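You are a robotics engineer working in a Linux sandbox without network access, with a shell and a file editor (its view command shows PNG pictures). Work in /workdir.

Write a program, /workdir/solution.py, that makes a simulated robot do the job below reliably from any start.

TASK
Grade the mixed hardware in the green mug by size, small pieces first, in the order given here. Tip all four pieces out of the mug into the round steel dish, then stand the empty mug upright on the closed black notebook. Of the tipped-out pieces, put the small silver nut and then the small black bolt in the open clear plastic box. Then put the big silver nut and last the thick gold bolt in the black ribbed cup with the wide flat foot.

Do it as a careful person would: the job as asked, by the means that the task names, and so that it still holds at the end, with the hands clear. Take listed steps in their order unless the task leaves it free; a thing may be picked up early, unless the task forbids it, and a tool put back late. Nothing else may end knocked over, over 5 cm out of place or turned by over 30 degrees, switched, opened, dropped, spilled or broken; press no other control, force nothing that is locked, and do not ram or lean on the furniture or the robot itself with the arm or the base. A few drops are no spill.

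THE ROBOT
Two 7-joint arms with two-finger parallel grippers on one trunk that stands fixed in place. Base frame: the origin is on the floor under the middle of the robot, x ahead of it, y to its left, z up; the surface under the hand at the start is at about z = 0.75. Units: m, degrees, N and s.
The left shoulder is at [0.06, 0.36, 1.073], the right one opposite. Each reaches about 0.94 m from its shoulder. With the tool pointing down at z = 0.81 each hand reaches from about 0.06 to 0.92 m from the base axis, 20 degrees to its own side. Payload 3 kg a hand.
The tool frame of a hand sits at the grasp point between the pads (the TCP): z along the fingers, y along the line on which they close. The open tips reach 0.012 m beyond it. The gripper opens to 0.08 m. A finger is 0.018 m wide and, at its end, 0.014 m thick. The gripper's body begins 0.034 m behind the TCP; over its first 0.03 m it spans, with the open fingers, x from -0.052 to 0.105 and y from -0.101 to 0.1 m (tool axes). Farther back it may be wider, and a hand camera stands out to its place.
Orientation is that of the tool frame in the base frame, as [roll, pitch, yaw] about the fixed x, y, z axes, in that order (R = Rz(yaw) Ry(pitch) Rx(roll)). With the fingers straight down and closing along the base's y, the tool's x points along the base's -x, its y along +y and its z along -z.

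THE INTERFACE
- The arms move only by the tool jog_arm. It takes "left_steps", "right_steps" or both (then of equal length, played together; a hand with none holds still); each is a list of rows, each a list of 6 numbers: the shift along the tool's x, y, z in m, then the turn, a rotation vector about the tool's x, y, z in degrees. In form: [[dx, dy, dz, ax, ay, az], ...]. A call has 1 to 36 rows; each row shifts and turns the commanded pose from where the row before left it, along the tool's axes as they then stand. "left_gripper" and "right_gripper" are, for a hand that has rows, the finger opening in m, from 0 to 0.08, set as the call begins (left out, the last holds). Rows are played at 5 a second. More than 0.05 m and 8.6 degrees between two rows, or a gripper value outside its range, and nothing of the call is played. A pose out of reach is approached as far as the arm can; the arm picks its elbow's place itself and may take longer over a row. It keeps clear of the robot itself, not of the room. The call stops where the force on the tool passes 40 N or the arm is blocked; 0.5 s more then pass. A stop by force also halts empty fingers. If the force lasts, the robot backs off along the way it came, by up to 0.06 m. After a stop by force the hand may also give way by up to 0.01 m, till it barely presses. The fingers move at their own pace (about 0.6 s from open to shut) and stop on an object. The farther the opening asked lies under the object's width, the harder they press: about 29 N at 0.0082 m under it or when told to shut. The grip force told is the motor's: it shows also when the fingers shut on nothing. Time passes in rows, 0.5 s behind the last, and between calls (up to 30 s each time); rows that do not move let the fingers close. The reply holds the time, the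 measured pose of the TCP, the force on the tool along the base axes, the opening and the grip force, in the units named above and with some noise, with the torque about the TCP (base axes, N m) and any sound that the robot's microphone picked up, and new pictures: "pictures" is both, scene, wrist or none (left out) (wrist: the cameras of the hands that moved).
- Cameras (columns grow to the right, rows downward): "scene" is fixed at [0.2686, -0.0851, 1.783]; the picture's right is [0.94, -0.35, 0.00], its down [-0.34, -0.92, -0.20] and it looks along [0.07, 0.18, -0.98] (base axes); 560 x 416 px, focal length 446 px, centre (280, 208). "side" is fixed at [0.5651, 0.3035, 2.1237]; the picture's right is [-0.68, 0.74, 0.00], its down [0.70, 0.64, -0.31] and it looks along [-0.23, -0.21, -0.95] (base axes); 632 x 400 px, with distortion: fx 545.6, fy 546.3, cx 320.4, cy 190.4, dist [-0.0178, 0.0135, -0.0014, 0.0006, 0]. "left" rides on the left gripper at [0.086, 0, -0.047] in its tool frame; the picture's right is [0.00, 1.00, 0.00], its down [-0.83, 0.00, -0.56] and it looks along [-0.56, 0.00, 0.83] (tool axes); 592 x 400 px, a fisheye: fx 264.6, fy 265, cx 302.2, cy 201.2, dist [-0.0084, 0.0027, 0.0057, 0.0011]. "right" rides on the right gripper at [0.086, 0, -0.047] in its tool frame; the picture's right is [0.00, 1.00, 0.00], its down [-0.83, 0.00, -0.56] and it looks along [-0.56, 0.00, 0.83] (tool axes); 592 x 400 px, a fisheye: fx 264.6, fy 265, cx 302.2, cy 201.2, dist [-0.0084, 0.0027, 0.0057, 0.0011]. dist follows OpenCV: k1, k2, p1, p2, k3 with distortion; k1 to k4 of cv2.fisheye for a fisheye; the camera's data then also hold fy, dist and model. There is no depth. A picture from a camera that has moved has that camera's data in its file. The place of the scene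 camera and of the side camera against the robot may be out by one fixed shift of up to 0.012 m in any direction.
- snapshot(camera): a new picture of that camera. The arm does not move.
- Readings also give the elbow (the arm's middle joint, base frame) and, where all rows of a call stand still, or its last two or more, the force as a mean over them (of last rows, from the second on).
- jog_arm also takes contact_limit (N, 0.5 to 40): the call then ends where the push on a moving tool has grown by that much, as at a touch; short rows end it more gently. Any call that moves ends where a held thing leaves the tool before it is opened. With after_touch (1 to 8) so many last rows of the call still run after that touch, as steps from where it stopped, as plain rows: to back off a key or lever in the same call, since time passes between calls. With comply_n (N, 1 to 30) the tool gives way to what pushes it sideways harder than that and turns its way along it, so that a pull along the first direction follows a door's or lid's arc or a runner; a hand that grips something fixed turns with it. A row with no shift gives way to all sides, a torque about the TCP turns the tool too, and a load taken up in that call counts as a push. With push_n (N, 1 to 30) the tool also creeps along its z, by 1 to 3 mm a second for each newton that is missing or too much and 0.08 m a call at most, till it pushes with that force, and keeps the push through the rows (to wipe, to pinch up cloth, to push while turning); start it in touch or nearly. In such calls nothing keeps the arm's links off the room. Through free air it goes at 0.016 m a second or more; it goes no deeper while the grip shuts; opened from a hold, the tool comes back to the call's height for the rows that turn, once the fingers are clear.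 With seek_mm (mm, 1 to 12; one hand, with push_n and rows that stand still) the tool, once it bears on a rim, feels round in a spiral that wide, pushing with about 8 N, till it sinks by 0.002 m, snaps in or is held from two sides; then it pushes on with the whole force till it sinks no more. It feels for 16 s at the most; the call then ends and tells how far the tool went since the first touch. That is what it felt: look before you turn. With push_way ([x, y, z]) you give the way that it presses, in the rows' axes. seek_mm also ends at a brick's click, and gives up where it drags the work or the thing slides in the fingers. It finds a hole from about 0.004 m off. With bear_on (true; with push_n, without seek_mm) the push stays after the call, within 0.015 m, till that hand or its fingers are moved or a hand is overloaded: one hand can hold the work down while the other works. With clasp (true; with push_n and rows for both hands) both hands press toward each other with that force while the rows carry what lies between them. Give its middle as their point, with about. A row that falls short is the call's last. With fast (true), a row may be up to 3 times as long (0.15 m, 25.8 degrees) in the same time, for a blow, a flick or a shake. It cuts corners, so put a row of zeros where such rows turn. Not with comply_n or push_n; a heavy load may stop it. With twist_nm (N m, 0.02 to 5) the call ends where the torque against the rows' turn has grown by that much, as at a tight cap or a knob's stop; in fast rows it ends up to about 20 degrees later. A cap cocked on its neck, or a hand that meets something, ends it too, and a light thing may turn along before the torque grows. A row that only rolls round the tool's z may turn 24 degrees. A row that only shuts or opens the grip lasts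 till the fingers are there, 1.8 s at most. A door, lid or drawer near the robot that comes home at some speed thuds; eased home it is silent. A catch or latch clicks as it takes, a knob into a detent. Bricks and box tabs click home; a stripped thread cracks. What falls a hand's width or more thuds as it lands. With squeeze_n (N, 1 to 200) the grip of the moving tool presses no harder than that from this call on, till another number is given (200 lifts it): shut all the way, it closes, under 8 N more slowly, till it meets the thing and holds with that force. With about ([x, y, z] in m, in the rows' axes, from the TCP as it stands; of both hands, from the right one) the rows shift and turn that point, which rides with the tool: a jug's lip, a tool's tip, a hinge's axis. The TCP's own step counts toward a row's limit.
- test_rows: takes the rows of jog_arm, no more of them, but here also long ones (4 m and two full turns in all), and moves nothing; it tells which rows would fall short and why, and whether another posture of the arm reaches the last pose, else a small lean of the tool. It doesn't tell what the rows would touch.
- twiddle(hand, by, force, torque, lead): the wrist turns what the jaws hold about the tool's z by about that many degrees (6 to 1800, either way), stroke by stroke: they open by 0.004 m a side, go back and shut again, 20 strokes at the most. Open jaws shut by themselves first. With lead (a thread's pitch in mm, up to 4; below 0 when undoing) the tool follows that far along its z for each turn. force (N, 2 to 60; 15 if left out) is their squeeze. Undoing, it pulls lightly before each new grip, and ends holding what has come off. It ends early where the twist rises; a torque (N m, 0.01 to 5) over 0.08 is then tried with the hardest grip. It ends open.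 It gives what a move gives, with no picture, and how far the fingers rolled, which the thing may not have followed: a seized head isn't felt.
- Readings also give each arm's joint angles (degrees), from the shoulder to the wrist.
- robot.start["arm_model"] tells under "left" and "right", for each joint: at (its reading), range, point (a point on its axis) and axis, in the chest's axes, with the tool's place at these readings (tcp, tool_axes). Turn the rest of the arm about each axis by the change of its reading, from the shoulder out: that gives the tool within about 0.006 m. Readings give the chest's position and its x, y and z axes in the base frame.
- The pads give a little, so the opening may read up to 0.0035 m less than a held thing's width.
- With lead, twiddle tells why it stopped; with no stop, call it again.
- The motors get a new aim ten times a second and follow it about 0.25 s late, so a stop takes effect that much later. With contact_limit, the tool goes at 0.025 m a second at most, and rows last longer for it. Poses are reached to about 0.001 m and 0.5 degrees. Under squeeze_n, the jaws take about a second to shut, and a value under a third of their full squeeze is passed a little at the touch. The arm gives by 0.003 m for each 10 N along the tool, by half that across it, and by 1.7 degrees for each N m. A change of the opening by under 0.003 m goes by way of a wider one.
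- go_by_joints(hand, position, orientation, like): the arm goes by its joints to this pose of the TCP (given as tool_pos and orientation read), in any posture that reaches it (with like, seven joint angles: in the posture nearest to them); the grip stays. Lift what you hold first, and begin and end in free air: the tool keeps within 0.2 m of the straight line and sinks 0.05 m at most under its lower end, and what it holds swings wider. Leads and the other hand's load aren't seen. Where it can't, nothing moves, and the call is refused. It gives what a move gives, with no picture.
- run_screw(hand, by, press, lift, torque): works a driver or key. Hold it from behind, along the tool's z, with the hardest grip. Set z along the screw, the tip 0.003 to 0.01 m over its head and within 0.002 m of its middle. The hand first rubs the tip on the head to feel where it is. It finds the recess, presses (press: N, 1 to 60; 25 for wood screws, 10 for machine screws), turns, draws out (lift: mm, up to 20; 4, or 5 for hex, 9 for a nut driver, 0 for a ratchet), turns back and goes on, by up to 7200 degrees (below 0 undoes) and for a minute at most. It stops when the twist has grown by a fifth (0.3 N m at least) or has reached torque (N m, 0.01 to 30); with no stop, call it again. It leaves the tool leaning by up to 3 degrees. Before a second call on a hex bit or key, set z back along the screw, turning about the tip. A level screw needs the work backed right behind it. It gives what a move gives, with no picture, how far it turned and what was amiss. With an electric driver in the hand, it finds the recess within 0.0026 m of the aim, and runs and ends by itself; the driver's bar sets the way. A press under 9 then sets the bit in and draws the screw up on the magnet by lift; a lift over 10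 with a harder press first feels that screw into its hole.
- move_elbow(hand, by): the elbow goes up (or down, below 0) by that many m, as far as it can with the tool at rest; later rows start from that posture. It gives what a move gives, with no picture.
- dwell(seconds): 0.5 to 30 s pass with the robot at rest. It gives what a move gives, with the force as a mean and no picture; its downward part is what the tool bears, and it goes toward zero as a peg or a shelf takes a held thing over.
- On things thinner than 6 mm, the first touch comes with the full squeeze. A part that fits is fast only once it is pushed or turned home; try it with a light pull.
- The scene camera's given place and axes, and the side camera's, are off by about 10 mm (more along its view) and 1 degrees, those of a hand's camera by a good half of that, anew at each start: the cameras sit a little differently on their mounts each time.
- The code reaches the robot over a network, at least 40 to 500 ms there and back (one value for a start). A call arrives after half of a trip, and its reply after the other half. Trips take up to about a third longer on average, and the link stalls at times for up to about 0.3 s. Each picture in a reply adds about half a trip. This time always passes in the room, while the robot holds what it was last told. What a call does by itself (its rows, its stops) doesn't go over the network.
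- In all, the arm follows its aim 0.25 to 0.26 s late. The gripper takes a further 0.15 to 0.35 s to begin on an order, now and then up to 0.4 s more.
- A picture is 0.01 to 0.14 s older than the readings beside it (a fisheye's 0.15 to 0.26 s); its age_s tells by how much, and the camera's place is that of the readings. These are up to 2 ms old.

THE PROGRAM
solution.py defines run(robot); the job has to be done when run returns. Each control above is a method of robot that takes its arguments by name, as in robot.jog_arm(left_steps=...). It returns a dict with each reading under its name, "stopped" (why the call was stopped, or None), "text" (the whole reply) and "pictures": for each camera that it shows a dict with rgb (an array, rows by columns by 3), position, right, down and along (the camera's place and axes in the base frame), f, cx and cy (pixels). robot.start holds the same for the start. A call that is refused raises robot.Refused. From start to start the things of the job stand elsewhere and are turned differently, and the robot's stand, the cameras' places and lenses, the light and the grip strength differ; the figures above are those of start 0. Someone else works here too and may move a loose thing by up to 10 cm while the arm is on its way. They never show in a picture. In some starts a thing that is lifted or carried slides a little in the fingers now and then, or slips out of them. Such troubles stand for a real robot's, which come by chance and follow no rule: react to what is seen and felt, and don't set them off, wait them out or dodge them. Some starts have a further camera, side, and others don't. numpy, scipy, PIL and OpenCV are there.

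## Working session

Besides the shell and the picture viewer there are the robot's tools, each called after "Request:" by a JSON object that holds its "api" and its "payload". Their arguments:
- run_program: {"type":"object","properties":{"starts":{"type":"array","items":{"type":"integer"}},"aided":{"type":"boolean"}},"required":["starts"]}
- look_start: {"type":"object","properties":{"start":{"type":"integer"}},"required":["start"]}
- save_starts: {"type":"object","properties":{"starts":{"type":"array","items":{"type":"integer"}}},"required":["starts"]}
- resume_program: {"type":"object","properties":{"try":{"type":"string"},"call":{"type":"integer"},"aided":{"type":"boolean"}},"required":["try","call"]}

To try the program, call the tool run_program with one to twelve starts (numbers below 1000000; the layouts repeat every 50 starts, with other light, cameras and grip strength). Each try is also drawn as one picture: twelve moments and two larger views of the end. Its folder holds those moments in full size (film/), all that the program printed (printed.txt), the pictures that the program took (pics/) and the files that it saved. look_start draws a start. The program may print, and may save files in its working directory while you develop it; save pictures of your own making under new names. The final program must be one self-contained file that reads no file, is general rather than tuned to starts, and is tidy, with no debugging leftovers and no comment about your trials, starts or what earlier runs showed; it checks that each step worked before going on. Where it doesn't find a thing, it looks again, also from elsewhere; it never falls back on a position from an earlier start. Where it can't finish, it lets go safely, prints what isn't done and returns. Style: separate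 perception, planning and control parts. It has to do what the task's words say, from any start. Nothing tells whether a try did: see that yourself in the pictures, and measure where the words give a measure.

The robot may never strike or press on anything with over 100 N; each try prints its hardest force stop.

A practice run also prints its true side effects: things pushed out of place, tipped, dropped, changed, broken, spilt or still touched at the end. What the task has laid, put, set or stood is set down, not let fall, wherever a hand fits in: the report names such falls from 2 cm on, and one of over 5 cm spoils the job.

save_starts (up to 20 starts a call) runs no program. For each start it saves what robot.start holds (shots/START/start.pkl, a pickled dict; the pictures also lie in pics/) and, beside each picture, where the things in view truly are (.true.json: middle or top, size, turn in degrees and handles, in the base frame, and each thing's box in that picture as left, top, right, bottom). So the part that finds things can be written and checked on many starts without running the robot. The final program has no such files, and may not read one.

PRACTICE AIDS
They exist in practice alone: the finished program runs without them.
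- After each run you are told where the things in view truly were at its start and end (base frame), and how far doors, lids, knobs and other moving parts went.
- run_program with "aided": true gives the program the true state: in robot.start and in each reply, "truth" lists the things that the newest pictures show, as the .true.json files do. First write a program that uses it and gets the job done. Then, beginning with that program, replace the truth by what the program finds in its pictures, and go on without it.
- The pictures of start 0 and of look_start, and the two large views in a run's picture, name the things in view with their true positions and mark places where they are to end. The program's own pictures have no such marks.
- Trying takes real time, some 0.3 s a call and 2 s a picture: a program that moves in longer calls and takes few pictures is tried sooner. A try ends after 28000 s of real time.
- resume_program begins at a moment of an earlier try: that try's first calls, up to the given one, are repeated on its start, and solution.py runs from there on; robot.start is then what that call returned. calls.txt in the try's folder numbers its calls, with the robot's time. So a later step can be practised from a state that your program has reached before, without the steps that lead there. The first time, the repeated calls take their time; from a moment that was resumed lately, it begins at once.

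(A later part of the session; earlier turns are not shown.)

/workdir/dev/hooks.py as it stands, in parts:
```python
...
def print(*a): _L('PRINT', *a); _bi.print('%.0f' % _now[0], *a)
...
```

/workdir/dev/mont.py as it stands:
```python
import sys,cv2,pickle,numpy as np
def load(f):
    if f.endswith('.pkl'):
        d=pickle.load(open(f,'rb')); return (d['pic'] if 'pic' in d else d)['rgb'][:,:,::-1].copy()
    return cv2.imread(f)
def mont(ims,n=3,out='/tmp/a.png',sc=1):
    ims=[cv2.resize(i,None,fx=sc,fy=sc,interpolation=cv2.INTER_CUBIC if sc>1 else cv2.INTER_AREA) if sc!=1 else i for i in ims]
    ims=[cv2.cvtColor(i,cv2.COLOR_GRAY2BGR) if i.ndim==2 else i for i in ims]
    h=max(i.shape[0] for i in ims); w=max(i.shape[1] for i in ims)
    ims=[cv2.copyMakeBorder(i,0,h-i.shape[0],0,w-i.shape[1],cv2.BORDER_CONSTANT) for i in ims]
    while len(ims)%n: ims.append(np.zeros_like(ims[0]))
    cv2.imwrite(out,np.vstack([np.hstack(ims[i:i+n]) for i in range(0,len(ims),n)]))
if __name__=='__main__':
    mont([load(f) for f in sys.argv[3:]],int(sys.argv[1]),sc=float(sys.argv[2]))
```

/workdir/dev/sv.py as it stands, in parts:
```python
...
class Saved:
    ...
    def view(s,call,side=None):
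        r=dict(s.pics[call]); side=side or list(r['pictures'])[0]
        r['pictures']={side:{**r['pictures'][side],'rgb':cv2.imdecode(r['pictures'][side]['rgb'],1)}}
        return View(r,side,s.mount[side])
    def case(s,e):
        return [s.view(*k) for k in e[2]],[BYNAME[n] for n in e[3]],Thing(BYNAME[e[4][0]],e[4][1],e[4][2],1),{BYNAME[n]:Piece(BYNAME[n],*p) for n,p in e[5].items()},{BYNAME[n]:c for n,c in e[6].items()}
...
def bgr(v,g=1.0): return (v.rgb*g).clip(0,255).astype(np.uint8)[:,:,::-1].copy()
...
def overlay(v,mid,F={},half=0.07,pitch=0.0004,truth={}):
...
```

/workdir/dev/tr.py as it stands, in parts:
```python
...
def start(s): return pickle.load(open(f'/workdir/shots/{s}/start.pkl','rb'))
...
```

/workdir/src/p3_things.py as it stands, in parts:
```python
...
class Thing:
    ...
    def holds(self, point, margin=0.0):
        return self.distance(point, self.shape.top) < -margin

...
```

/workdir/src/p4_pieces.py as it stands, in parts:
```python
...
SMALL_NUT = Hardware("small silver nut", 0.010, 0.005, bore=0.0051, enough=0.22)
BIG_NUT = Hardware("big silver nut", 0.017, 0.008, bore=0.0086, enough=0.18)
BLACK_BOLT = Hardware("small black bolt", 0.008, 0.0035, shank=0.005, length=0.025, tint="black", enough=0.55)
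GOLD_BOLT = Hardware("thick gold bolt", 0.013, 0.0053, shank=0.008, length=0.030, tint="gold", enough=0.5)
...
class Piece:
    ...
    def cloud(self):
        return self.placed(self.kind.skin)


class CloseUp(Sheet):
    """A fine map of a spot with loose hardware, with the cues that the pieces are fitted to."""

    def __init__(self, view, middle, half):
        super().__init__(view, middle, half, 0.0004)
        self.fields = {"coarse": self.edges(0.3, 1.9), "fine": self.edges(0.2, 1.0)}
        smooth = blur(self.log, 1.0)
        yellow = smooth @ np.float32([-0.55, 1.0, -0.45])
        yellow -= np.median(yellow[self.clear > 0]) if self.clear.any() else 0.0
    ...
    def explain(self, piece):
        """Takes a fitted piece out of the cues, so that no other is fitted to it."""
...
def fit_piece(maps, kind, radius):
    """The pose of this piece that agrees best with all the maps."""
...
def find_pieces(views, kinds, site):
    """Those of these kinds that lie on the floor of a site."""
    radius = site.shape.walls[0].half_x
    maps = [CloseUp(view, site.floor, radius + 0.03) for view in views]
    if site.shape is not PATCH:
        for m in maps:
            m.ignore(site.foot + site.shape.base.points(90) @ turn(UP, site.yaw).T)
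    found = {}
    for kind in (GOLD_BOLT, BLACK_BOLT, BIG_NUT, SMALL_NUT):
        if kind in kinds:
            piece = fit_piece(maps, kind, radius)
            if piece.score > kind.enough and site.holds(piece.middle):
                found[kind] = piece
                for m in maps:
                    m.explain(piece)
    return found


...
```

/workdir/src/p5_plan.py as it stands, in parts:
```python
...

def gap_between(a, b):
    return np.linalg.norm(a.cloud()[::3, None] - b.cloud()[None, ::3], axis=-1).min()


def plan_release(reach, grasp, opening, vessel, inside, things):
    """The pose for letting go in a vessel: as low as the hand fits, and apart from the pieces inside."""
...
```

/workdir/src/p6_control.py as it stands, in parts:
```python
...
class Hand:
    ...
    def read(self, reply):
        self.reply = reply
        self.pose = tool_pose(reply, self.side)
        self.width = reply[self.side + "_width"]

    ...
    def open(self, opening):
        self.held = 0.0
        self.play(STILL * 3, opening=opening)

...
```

View /tmp/a.png

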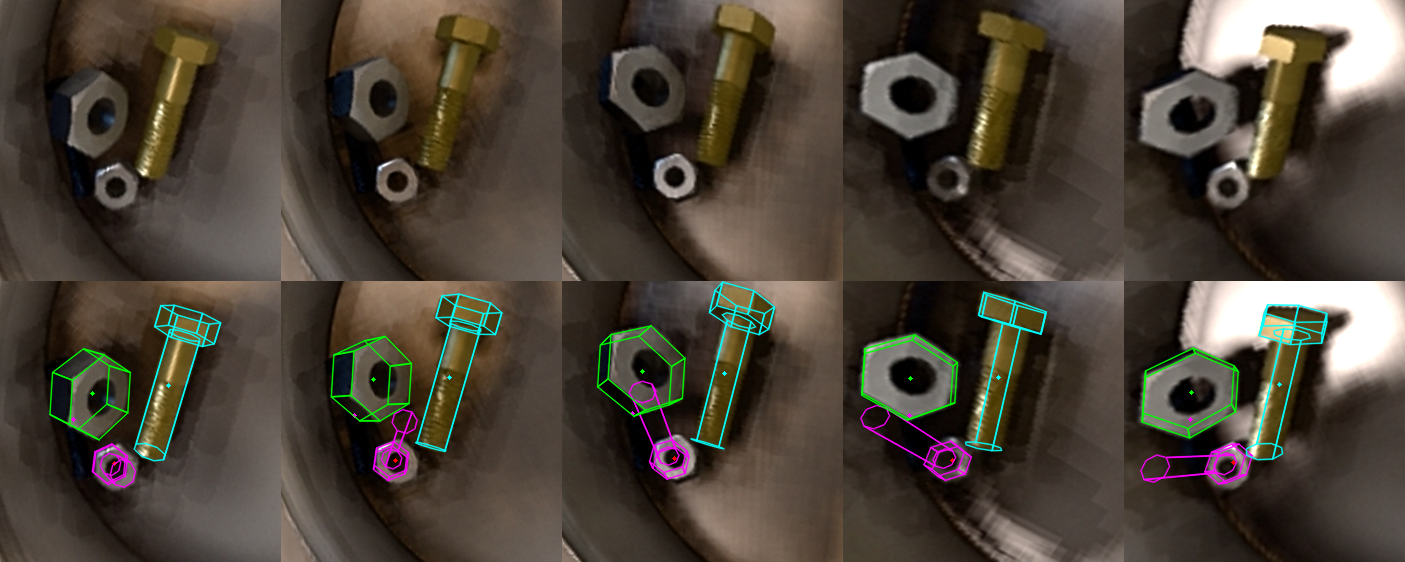

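```bash
cd /workdir; grep -E "\. l " runs/011_start7/log.txt | sed -E 's/ f \[[^]]*\]//; s/\{[^}]*\}//; s/stopped.*//; s/ +/ /g' | awk 'NR>6' | grep PIC | cut -c1-90 | sed -n '1,200p' | awk 'NR%1==0' | head -75; python3 -c "
import pickle
d=pickle.load(open('shots/0/start.pkl','rb'))
for j in d['arm_model']['left']['joints'] if 'joints' in d['arm_model']['left'] else d['arm_model']['left']: print(j)
"; cat dev/kin.py; grep "r0.02" runs/011_start6/log.txt | cut -c1-90 | awk '{print $1,$4,$5,$9}' | tr '\n' ';'
```

```text
 25 119.5 . l jog 25 [342.1 -43.1 815.6] w79.9 q [ 2 30 47 135 -25 31 85] PIC 
 26 123.1 . l jog 13 [335.3 -70.8 823.1] w79.9 q [ 3 37 53 126 -38 48 39] PIC 
 27 126.7 . l jog 13 [308.9 -79.1 822.5] w79.9 q [ 3 40 58 127 -54 53 -4] PIC 
 28 130.3 . l jog 13 [289.4 -61.2 819.8] w79.9 q [ -5 40 64 136 -72 48 -50] PIC 
 29 133.9 . l jog 13 [297.8 -35.4 822.4] w79.9 q [ -20 46 70 142 -84 42 -107] PIC 
 30 147.6 . l jog 20 [294.5 -93.4 811.3] w13.3 q [ 0 43 59 130 -61 42 -17] PIC 
 38 162.8 . l jog 15 [340.5 -47.4 823.3] w4.9 q [ -2 32 53 135 -48 34 34] PIC 
 45 177.7 . l jog 15 [342.2 -48.4 820.4] w79.7 q [ 3 29 46 135 -23 31 84] PIC 
 46 181.3 . l jog 13 [337.9 -73.1 821.1] w79.7 q [ 4 38 52 125 -38 48 39] PIC 
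 47 184.9 . l jog 13 [311.5 -80.9 820.5] w79.7 q [ 5 39 57 126 -53 53 -5] PIC 
 48 188.5 . l jog 13 [292.6 -63. 821.3] w79.7 q [ -4 40 64 135 -71 48 -50] PIC 
 49 192.1 . l jog 13 [296.9 -37.6 821.2] w79.7 q [ -18 44 68 142 -84 40 -107] PIC 
 50 206.8 . l jog 29 [349. -54.5 809.8] w15.1 q [ 0 35 50 132 -50 34 30] PIC 
 58 221.5 . l jog 15 [357.3 212.5 878.4] w5.1 q [-86 26 107 160 -41 47 12] PIC 
 59 229.0 . l jog 9 [335.4 258. 842. ] w5.1 q [-94 22 103 166 -40 36 28] PIC 
 66 245.1 . l jog 11 [350.1 256.9 838.6] w79.9 q [-97 14 107 167 -18 27 49] PIC 
 67 249.5 . l jog 17 [337.4 223. 838.7] w79.9 q [-84 15 104 165 -42 33 -8] PIC 
 68 254.1 . l jog 18 [280.6 248.3 859.3] w79.9 q [-80 43 99 163 -52 70 -90] PIC 
 69 261.7 . l jog 20 [357.8 215.8 881.5] w79.9 q [-92 22 113 160 -36 45 8] PIC 
 70 268.5 . l jog 15 [352.3 257.3 838.6] w79.9 q [-98 14 107 167 -17 27 49] PIC 
 71 272.9 . l jog 17 [335.7 222.4 841.4] w79.9 q [-85 16 105 165 -44 35 -7] PIC 
 72 277.5 . l jog 18 [279.4 247.7 858.8] w79.9 q [-80 43 99 163 -52 69 -90] PIC 
 73 285.5 . l jog 20 [359.3 214.3 881.4] w79.9 q [-92 22 113 160 -35 45 7] PIC 
 74 291.9 . l jog 15 [352.6 259. 839.5] w79.9 q [-98 14 107 167 -19 27 50] PIC 
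 75 296.3 . l jog 17 [335. 222.7 840.1] w79.9 q [-86 16 106 165 -43 34 -8] PIC 
 76 300.9 . l jog 18 [278.7 249.1 856.3] w79.9 q [-80 42 98 164 -52 69 -90] PIC 
 77 308.7 . l jog 20 [359.8 213.8 882.9] w79.9 q [-92 22 114 160 -35 45 7] PIC 
 78 316.2 . l jog 20 [330.8 273. 851.5] w79.9 q [-110 18 116 167 -15 37 76] PIC 
 79 319.8 . l jog 13 [352.3 241.5 840.2] w79.9 q [-90 13 104 164 -23 31 29] PIC 
 80 323.3 . l jog 13 [337. 222.4 839.1] w79.9 q [-84 15 104 165 -42 34 -9] PIC 
 81 327.3 . l jog 15 [290.5 237.6 854.6] w79.9 q [-82 33 104 165 -50 59 -60] PIC 
 82 330.5 . l jog 11 [278.8 234.4 859.9] w79.9 q [-78 44 99 163 -52 69 -97] PIC 
 83 344.8 . l jog 16 [298.9 -35.7 822.1] w79.9 q [ -20 46 70 142 -85 42 -107] PIC 
 84 348.4 . l jog 13 [291.7 -62.2 819.3] w79.9 q [ -5 41 64 135 -72 48 -50] PIC 
 85 352.0 . l jog 13 [310.5 -81.8 820.9] w79.9 q [ 3 41 58 126 -54 53 -4] PIC 
 86 355.6 . l jog 13 [335.5 -72.5 820.9] w79.9 q [ 3 38 53 125 -39 48 40] PIC 
 87 359.2 . l jog 13 [342.4 -46. 821.2] w79.9 q [ 1 30 48 135 -25 32 85] PIC 
 88 370.1 . l jog 20 [302.1 -50.1 810.6] w18.7 q [ -3 35 56 137 -56 35 15] PIC 
 96 385.0 . l jog 15 [357.5 215.4 880.8] w8.0 q [-86 28 106 159 -43 49 13] PIC 
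 97 392.4 . l jog 9 [297.3 222. 841.2] w8.0 q [-84 23 103 166 -36 43 26] PIC 
104 408.6 . l jog 13 [353.1 257.3 838.6] w79.9 q [-94 16 102 166 -22 28 52] PIC 
105 413.0 . l jog 17 [333. 221.5 841. ] w79.9 q [-82 20 102 165 -48 37 -4] PIC 
106 417.6 . l jog 18 [282.8 248.1 859.9] w79.9 q [-79 47 97 163 -54 72 -88] PIC 
107 425.5 . l jog 20 [359.1 216.7 879.2] w79.9 q [-89 25 109 160 -39 46 10] PIC 
108 431.9 . l jog 15 [349.3 257. 840. ] w79.9 q [-96 17 104 167 -25 28 54] PIC 
109 436.4 . l jog 17 [336.6 221.8 839.6] w79.9 q [-81 19 99 164 -48 37 -4] PIC 
110 440.9 . l jog 18 [280.2 248.9 858.6] w79.9 q [-79 46 97 163 -54 72 -88] PIC 
111 449.0 . l jog 20 [361.2 215. 880.7] w79.9 q [-88 25 109 159 -39 47 10] PIC 
112 455.8 . l jog 15 [347.7 256. 839.8] w79.9 q [-97 17 105 167 -24 28 54] PIC 
113 460.2 . l jog 17 [337.2 222.2 838.4] w79.9 q [-80 19 99 164 -47 36 -5] PIC 
114 464.8 . l jog 18 [278.6 248.1 860.5] w79.9 q [-80 46 98 163 -54 72 -88] PIC 
115 472.8 . l jog 20 [360.5 215. 880. ] w79.9 q [-89 24 109 160 -38 46 9] PIC 
116 480.5 . l jog 20 [334. 270.7 848.7] w79.9 q [-107 19 113 168 -18 35 78] PIC 
117 484.1 . l jog 13 [353.1 244.2 839.7] w79.9 q [-88 16 100 164 -27 32 31] PIC 
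118 487.7 . l jog 13 [335.3 221.2 840.7] w79.9 q [-83 18 102 164 -45 36 -6] PIC 
119 491.6 . l jog 15 [291.7 235.8 854.3] w79.9 q [-79 36 101 164 -52 61 -58] PIC 
120 494.8 . l jog 11 [280.7 233.2 857.2] w79.9 q [-78 46 98 164 -56 69 -95] PIC 
121 503.3 . l jog 23 [360.6 216.4 880. ] w79.9 q [-90 24 110 160 -37 46 9] PIC 
122 510.9 . l jog 20 [333.5 271.3 849.9] w79.9 q [-108 19 114 168 -18 35 78] PIC 
123 514.5 . l jog 13 [353.1 244.5 840.9] w79.9 q [-89 15 102 164 -26 32 30] PIC 
124 518.1 . l jog 13 [335.6 223.3 838.9] w79.9 q [-83 17 102 165 -44 35 -7] PIC 
125 521.9 . l jog 14 [291.6 234.6 853.8] w79.9 q [-80 35 102 164 -52 60 -58] PIC 
126 525.1 . l jog 11 [282.7 235.2 859.5] w79.9 q [-79 46 98 164 -55 69 -96] PIC 
127 538.5 . l jog 16 [296.6 -37.2 820.8] w79.9 q [ -21 49 71 142 -87 45 -107] PIC 
128 542.0 . l jog 13 [291.6 -61.8 820.3] w79.9 q [ -7 44 67 135 -74 51 -49] PIC 
129 545.6 . l jog 13 [311.5 -84.2 820.4] w79.9 q [ 1 44 61 125 -57 56 -3] PIC 
130 549.2 . l jog 13 [337.1 -70.6 822.1] w79.9 q [ 0 41 56 125 -43 50 42] PIC 
131 552.8 . l jog 13 [341.3 -49. 819.9] w79.9 q [ -1 32 51 134 -30 33 89] PIC 
132 562.1 . l jog 20 [323. -22.3 811.4] w27.1 q [-13 39 61 138 -62 39 2] PIC 
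140 578.0 . l jog 20 [721.8 -5. 848.1] w16.6 q [ 7 66 43 59 -44 74 -4] PIC 
141 581.0 . l jog 8 [688.1 30.9 804.6] w16.6 q [ -5 59 42 84 -45 54 22] PIC 
148 592.7 . l jog 12 [734. 48.7 810. ] w79.7 q [ 2 66 36 62 -29 68 52] PIC 
149 597.2 . l jog 18 [704.1 -16. 840.2] w79.7 q [ 8 66 43 60 -47 78 -23] PIC 
150 601.6 . l jog 17 [635.7 15.8 839.1] w79.7 q [-16 57 57 99 -68 57 -92] PIC 
151 607.6 . l jog 18 [300.7 -35.3 818.2] w79.7 q [ -20 49 70 142 -87 44 -107] PIC 
at
range
point
axis
slides
tcp
tool_axes
import numpy as np
from scipy.spatial.transform import Rotation as Rot
np.set_printoptions(precision=3,suppress=True,linewidth=160)
def unit(v): v=np.asarray(v,float); return v/np.linalg.norm(v)
def rotv(axis,deg): return Rot.from_rotvec(unit(axis)*np.radians(deg)).as_matrix()
def frame(z,x):
    z=unit(z); x=unit(np.asarray(x,float)-z*np.dot(x,z)); return np.c_[x,np.cross(z,x),z]
class Kin:
    def __init__(s,start,side):
        m=start['arm_model'][side]; c=np.array(start['chest position'])
        s.at=np.array(m['at']); s.lim=np.array(m['range']); s.pt=np.array(m['point'])+c
        s.ax=np.array([unit(a) for a in m['axis']]); s.tcp=np.array(m['tcp'])+c; s.R0=Rot.from_matrix(np.array(m['tool_axes']).T).as_matrix()
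    def fk(s,q):
        Q=Rot.from_rotvec(s.ax*np.radians(q-s.at)[:,None]).as_matrix()
        R=np.eye(3); t=np.zeros(3); P=np.empty((7,3)); A=np.empty((7,3))
        for i in range(7):
            P[i]=R@s.pt[i]+t; A[i]=R@s.ax[i]
            R=R@Q[i]; t=P[i]-R@s.pt[i]
        return R@s.tcp+t,R@s.R0,P,A
    def step(s,q,p,R,n=6):
        q=q.copy()
        for _ in range(n):
            p0,R0,P,A=s.fk(q)
            e=np.r_[p-p0,0.3*Rot.from_matrix(R@R0.T).as_rotvec()]
            if np.linalg.norm(e)<2e-4: break
            J=np.r_[np.cross(A,p0-P).T,0.3*A.T]
            m=np.minimum(q-s.lim[:,0],s.lim[:,1]-q); w=np.clip(m/15,0.02,1)
            dq=w*(J.T@np.linalg.solve((J*w)@J.T+1e-4*np.eye(6),e))
            q=np.clip(q+np.degrees(dq),s.lim[:,0],s.lim[:,1])
        p0,R0,_,_=s.fk(q)
        return q,np.linalg.norm(np.r_[p-p0,0.3*Rot.from_matrix(R@R0.T).as_rotvec()])
    def follow(s,q,poses):
        p,R=s.fk(q)[:2]; out=[]; worst=0
        for p1,R1 in poses:
            rv=Rot.from_matrix(R.T@R1).as_rotvec(); n=int(max(np.linalg.norm(p1-p)/0.04,np.linalg.norm(rv)/0.15))+1
            for k in range(1,n+1):
                q,e=s.step(q,p+(p1-p)*k/n,R@Rot.from_rotvec(rv*k/n).as_matrix()); out.append(q); worst=max(worst,e)
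            p,R=p1,R1
        return np.array(out),worst
    def margin(s,Q): return np.minimum(Q-s.lim[:,0],s.lim[:,1]-Q).min(0)
8 green mug 0.47;10 green mug 0.49;31 steel dish 0.55;31 steel dish 0.60;32 steel dish 0.31;45 steel dish 0.54;45 steel dish 0.64;46 steel dish 0.32;51 steel dish 0.36;62 steel dish 0.55;62 steel dish 0.64;63 steel dish 0.27;68 steel dish 0.35;79 steel dish 0.54;79 steel dish 0.65;80 steel dish NONE;85 steel dish 0.56;85 steel dish 0.62;90 steel dish 0.63;90 steel dish 0.56;
```

```bash
cd /workdir; grep -A0 "find green mug" runs/011_start6/log.txt | cut -c1-100; python3 - <<'E'
p='/workdir/src/p4_pieces.py'; s=open(p).read()
s=s.replace('''    found = {}
    for kind in (GOLD_BOLT, BLACK_BOLT, BIG_NUT, SMALL_NUT):
        if kind in kinds:
            piece = fit_piece(maps, kind, radius)
            if piece.score > kind.enough and site.holds(piece.middle):
                found[kind] = piece
                for m in maps:
                    m.explain(piece)
    return found
''','''    found, fits, wanted = {}, {}, list(kinds)
    while wanted:
        big = [kind for kind in wanted if kind in (GOLD_BOLT, BIG_NUT)]
        fits = {kind: fits.get(kind) or fit_piece(maps, kind, radius) for kind in big or wanted}
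        piece = fits.pop(max(fits, key=lambda kind: fits[kind].score / kind.enough))
        wanted.remove(piece.kind)
        if piece.score > piece.kind.enough and site.holds(piece.middle):
            found[piece.kind] = piece
            for m in maps:
                m.explain(piece)
            fits = {kind: fit for kind, fit in fits.items() if gap_between(fit, piece) > 0.004}
    return found
''').replace('''    """Those of these kinds that lie on the floor of a site."""''','''    """Those of these kinds that lie on the floor of a site. The big and the clear ones are fitted first."""''')
s=s.replace('''class CloseUp(Sheet):''','''def gap_between(a, b):
    return np.linalg.norm(a.cloud()[::3, None] - b.cloud()[None, ::3], axis=-1).min()


class CloseUp(Sheet):''')
open(p,'w').write(s)
p='/workdir/src/p5_plan.py'; s=open(p).read()
s=s.replace('''def gap_between(a, b):
    return np.linalg.norm(a.cloud()[::3, None] - b.cloud()[None, ::3], axis=-1).min()


''','')
open(p,'w').write(s)
E
cat > dev/t10.py <<'E'
# refit saved piece cases:  t10.py run[:call] ...
from sv import *
ims=[]
for a in sys.argv[1:]:
    run,_,call=a.partition(':'); s=Saved(run)
    for e in s.pieces:
        if call and e[1] not in [int(c) for c in call.split(',')]: continue
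        V,K,site,F0,T=s.case(e); t=time.process_time(); F=find_pieces(V,K,site)
        print(run,e[1],site.shape.name[:9],'%.0fs'%(time.process_time()-t),' | '.join(k.name.split()[1][0]+k.name[0]+(' --' if k not in F else ' %.2f t%.0f e%.1f'%(F[k].score,np.degrees(np.arccos(F[k].axes[2,2])),np.linalg.norm((F[k].middle-T[k])[:2])*1e3 if T[k] is not None else -1)) for k in K),flush=True)
        ims.append(overlay(V[len(V)//2],site.floor,F,truth=T))
mont(ims,4)
E
cd dev; OMP_NUM_THREADS=1 python3 t10.py 011_start6:31,45,62,79 011_start7:29,49,126,174
OMP_NUM_THREADS=1 python3 - <<'E'
from sv import *
s=Saved('011_start6')
a=cv2.imread('/tmp/a.png'); cv2.imwrite('/tmp/b.png',a)
mont([bgr(s.view(c)) for c in (7,8,14,20,80)]+[bgr(Saved('011_start7').view(68))],3,sc=0.8)
E
```

```text
  5  15.6 find green mug 8 r0.50 z751 0.53 at [ 350.1 -229.4] err [ 0.1 -0.4]
--
  7  52.1 find green mug 1 r0.12 z751 0.25 at [ 349.4 -229.4] err [-0.6 -0.4]
  7  52.1 find green mug 1 r0.12 z764 NONE
--
  8  56.5 find green mug 1 r0.02 z751 0.47 at [ 334.3 -204.5] err [-15.7  24.5]
--
  9  61.1 find green mug 1 r0.12 z751 0.27 at [ 349.3 -229.4] err [-0.7 -0.4]
  9  61.1 find green mug 1 r0.12 z764 NONE
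--
 10  65.4 find green mug 1 r0.02 z751 0.49 at [ 350.7 -232.3] err [ 0.7 -3.3]
--
 25 120.2 find green mug 1 r0.12 z751 0.27 at [ 550.  -160.4] err [7.2 2.5]
 25 120.2 find green mug 1 r0.12 z764 0.47 at [ 542.  -163.3] err [-0.8 -0.4]
011_start6 31 steel dis 7s ss 0.76 t4 e0.2 | bs 0.62 t115 e8.1 | sb 0.60 t41 e0.6 | gt 1.09 t95 e0.5
011_start6 45 steel dis 7s ss 0.76 t3 e0.1 | bs 0.61 t121 e9.4 | sb 0.64 t42 e0.6 | gt 1.13 t94 e0.4
011_start6 62 steel dis 7s ss 0.77 t5 e0.1 | bs 0.63 t121 e9.7 | sb 0.62 t42 e0.6 | gt 1.06 t95 e1.1
011_start6 79 steel dis 7s ss 0.74 t5 e0.1 | bs 0.61 t121 e9.5 | sb 0.61 t42 e0.7 | gt 1.07 t94 e0.8
011_start7 29 steel dis 6s ss 0.33 t93 e1.0 | bs 0.89 t66 e1.1 | sb 0.52 t4 e1.3 | gt 0.83 t97 e1.1
011_start7 49 steel dis 6s ss 0.39 t86 e0.7 | bs 0.88 t67 e1.1 | sb 0.51 t5 e1.1 | gt 0.82 t99 e1.4
011_start7 126 clear box 3s bs 0.95 t88 e1.4 | ss 0.31 t90 e1.6
011_start7 174 black cup 2s gt 0.84 t111 e2.6 | sb 0.39 t9 e1.3
```

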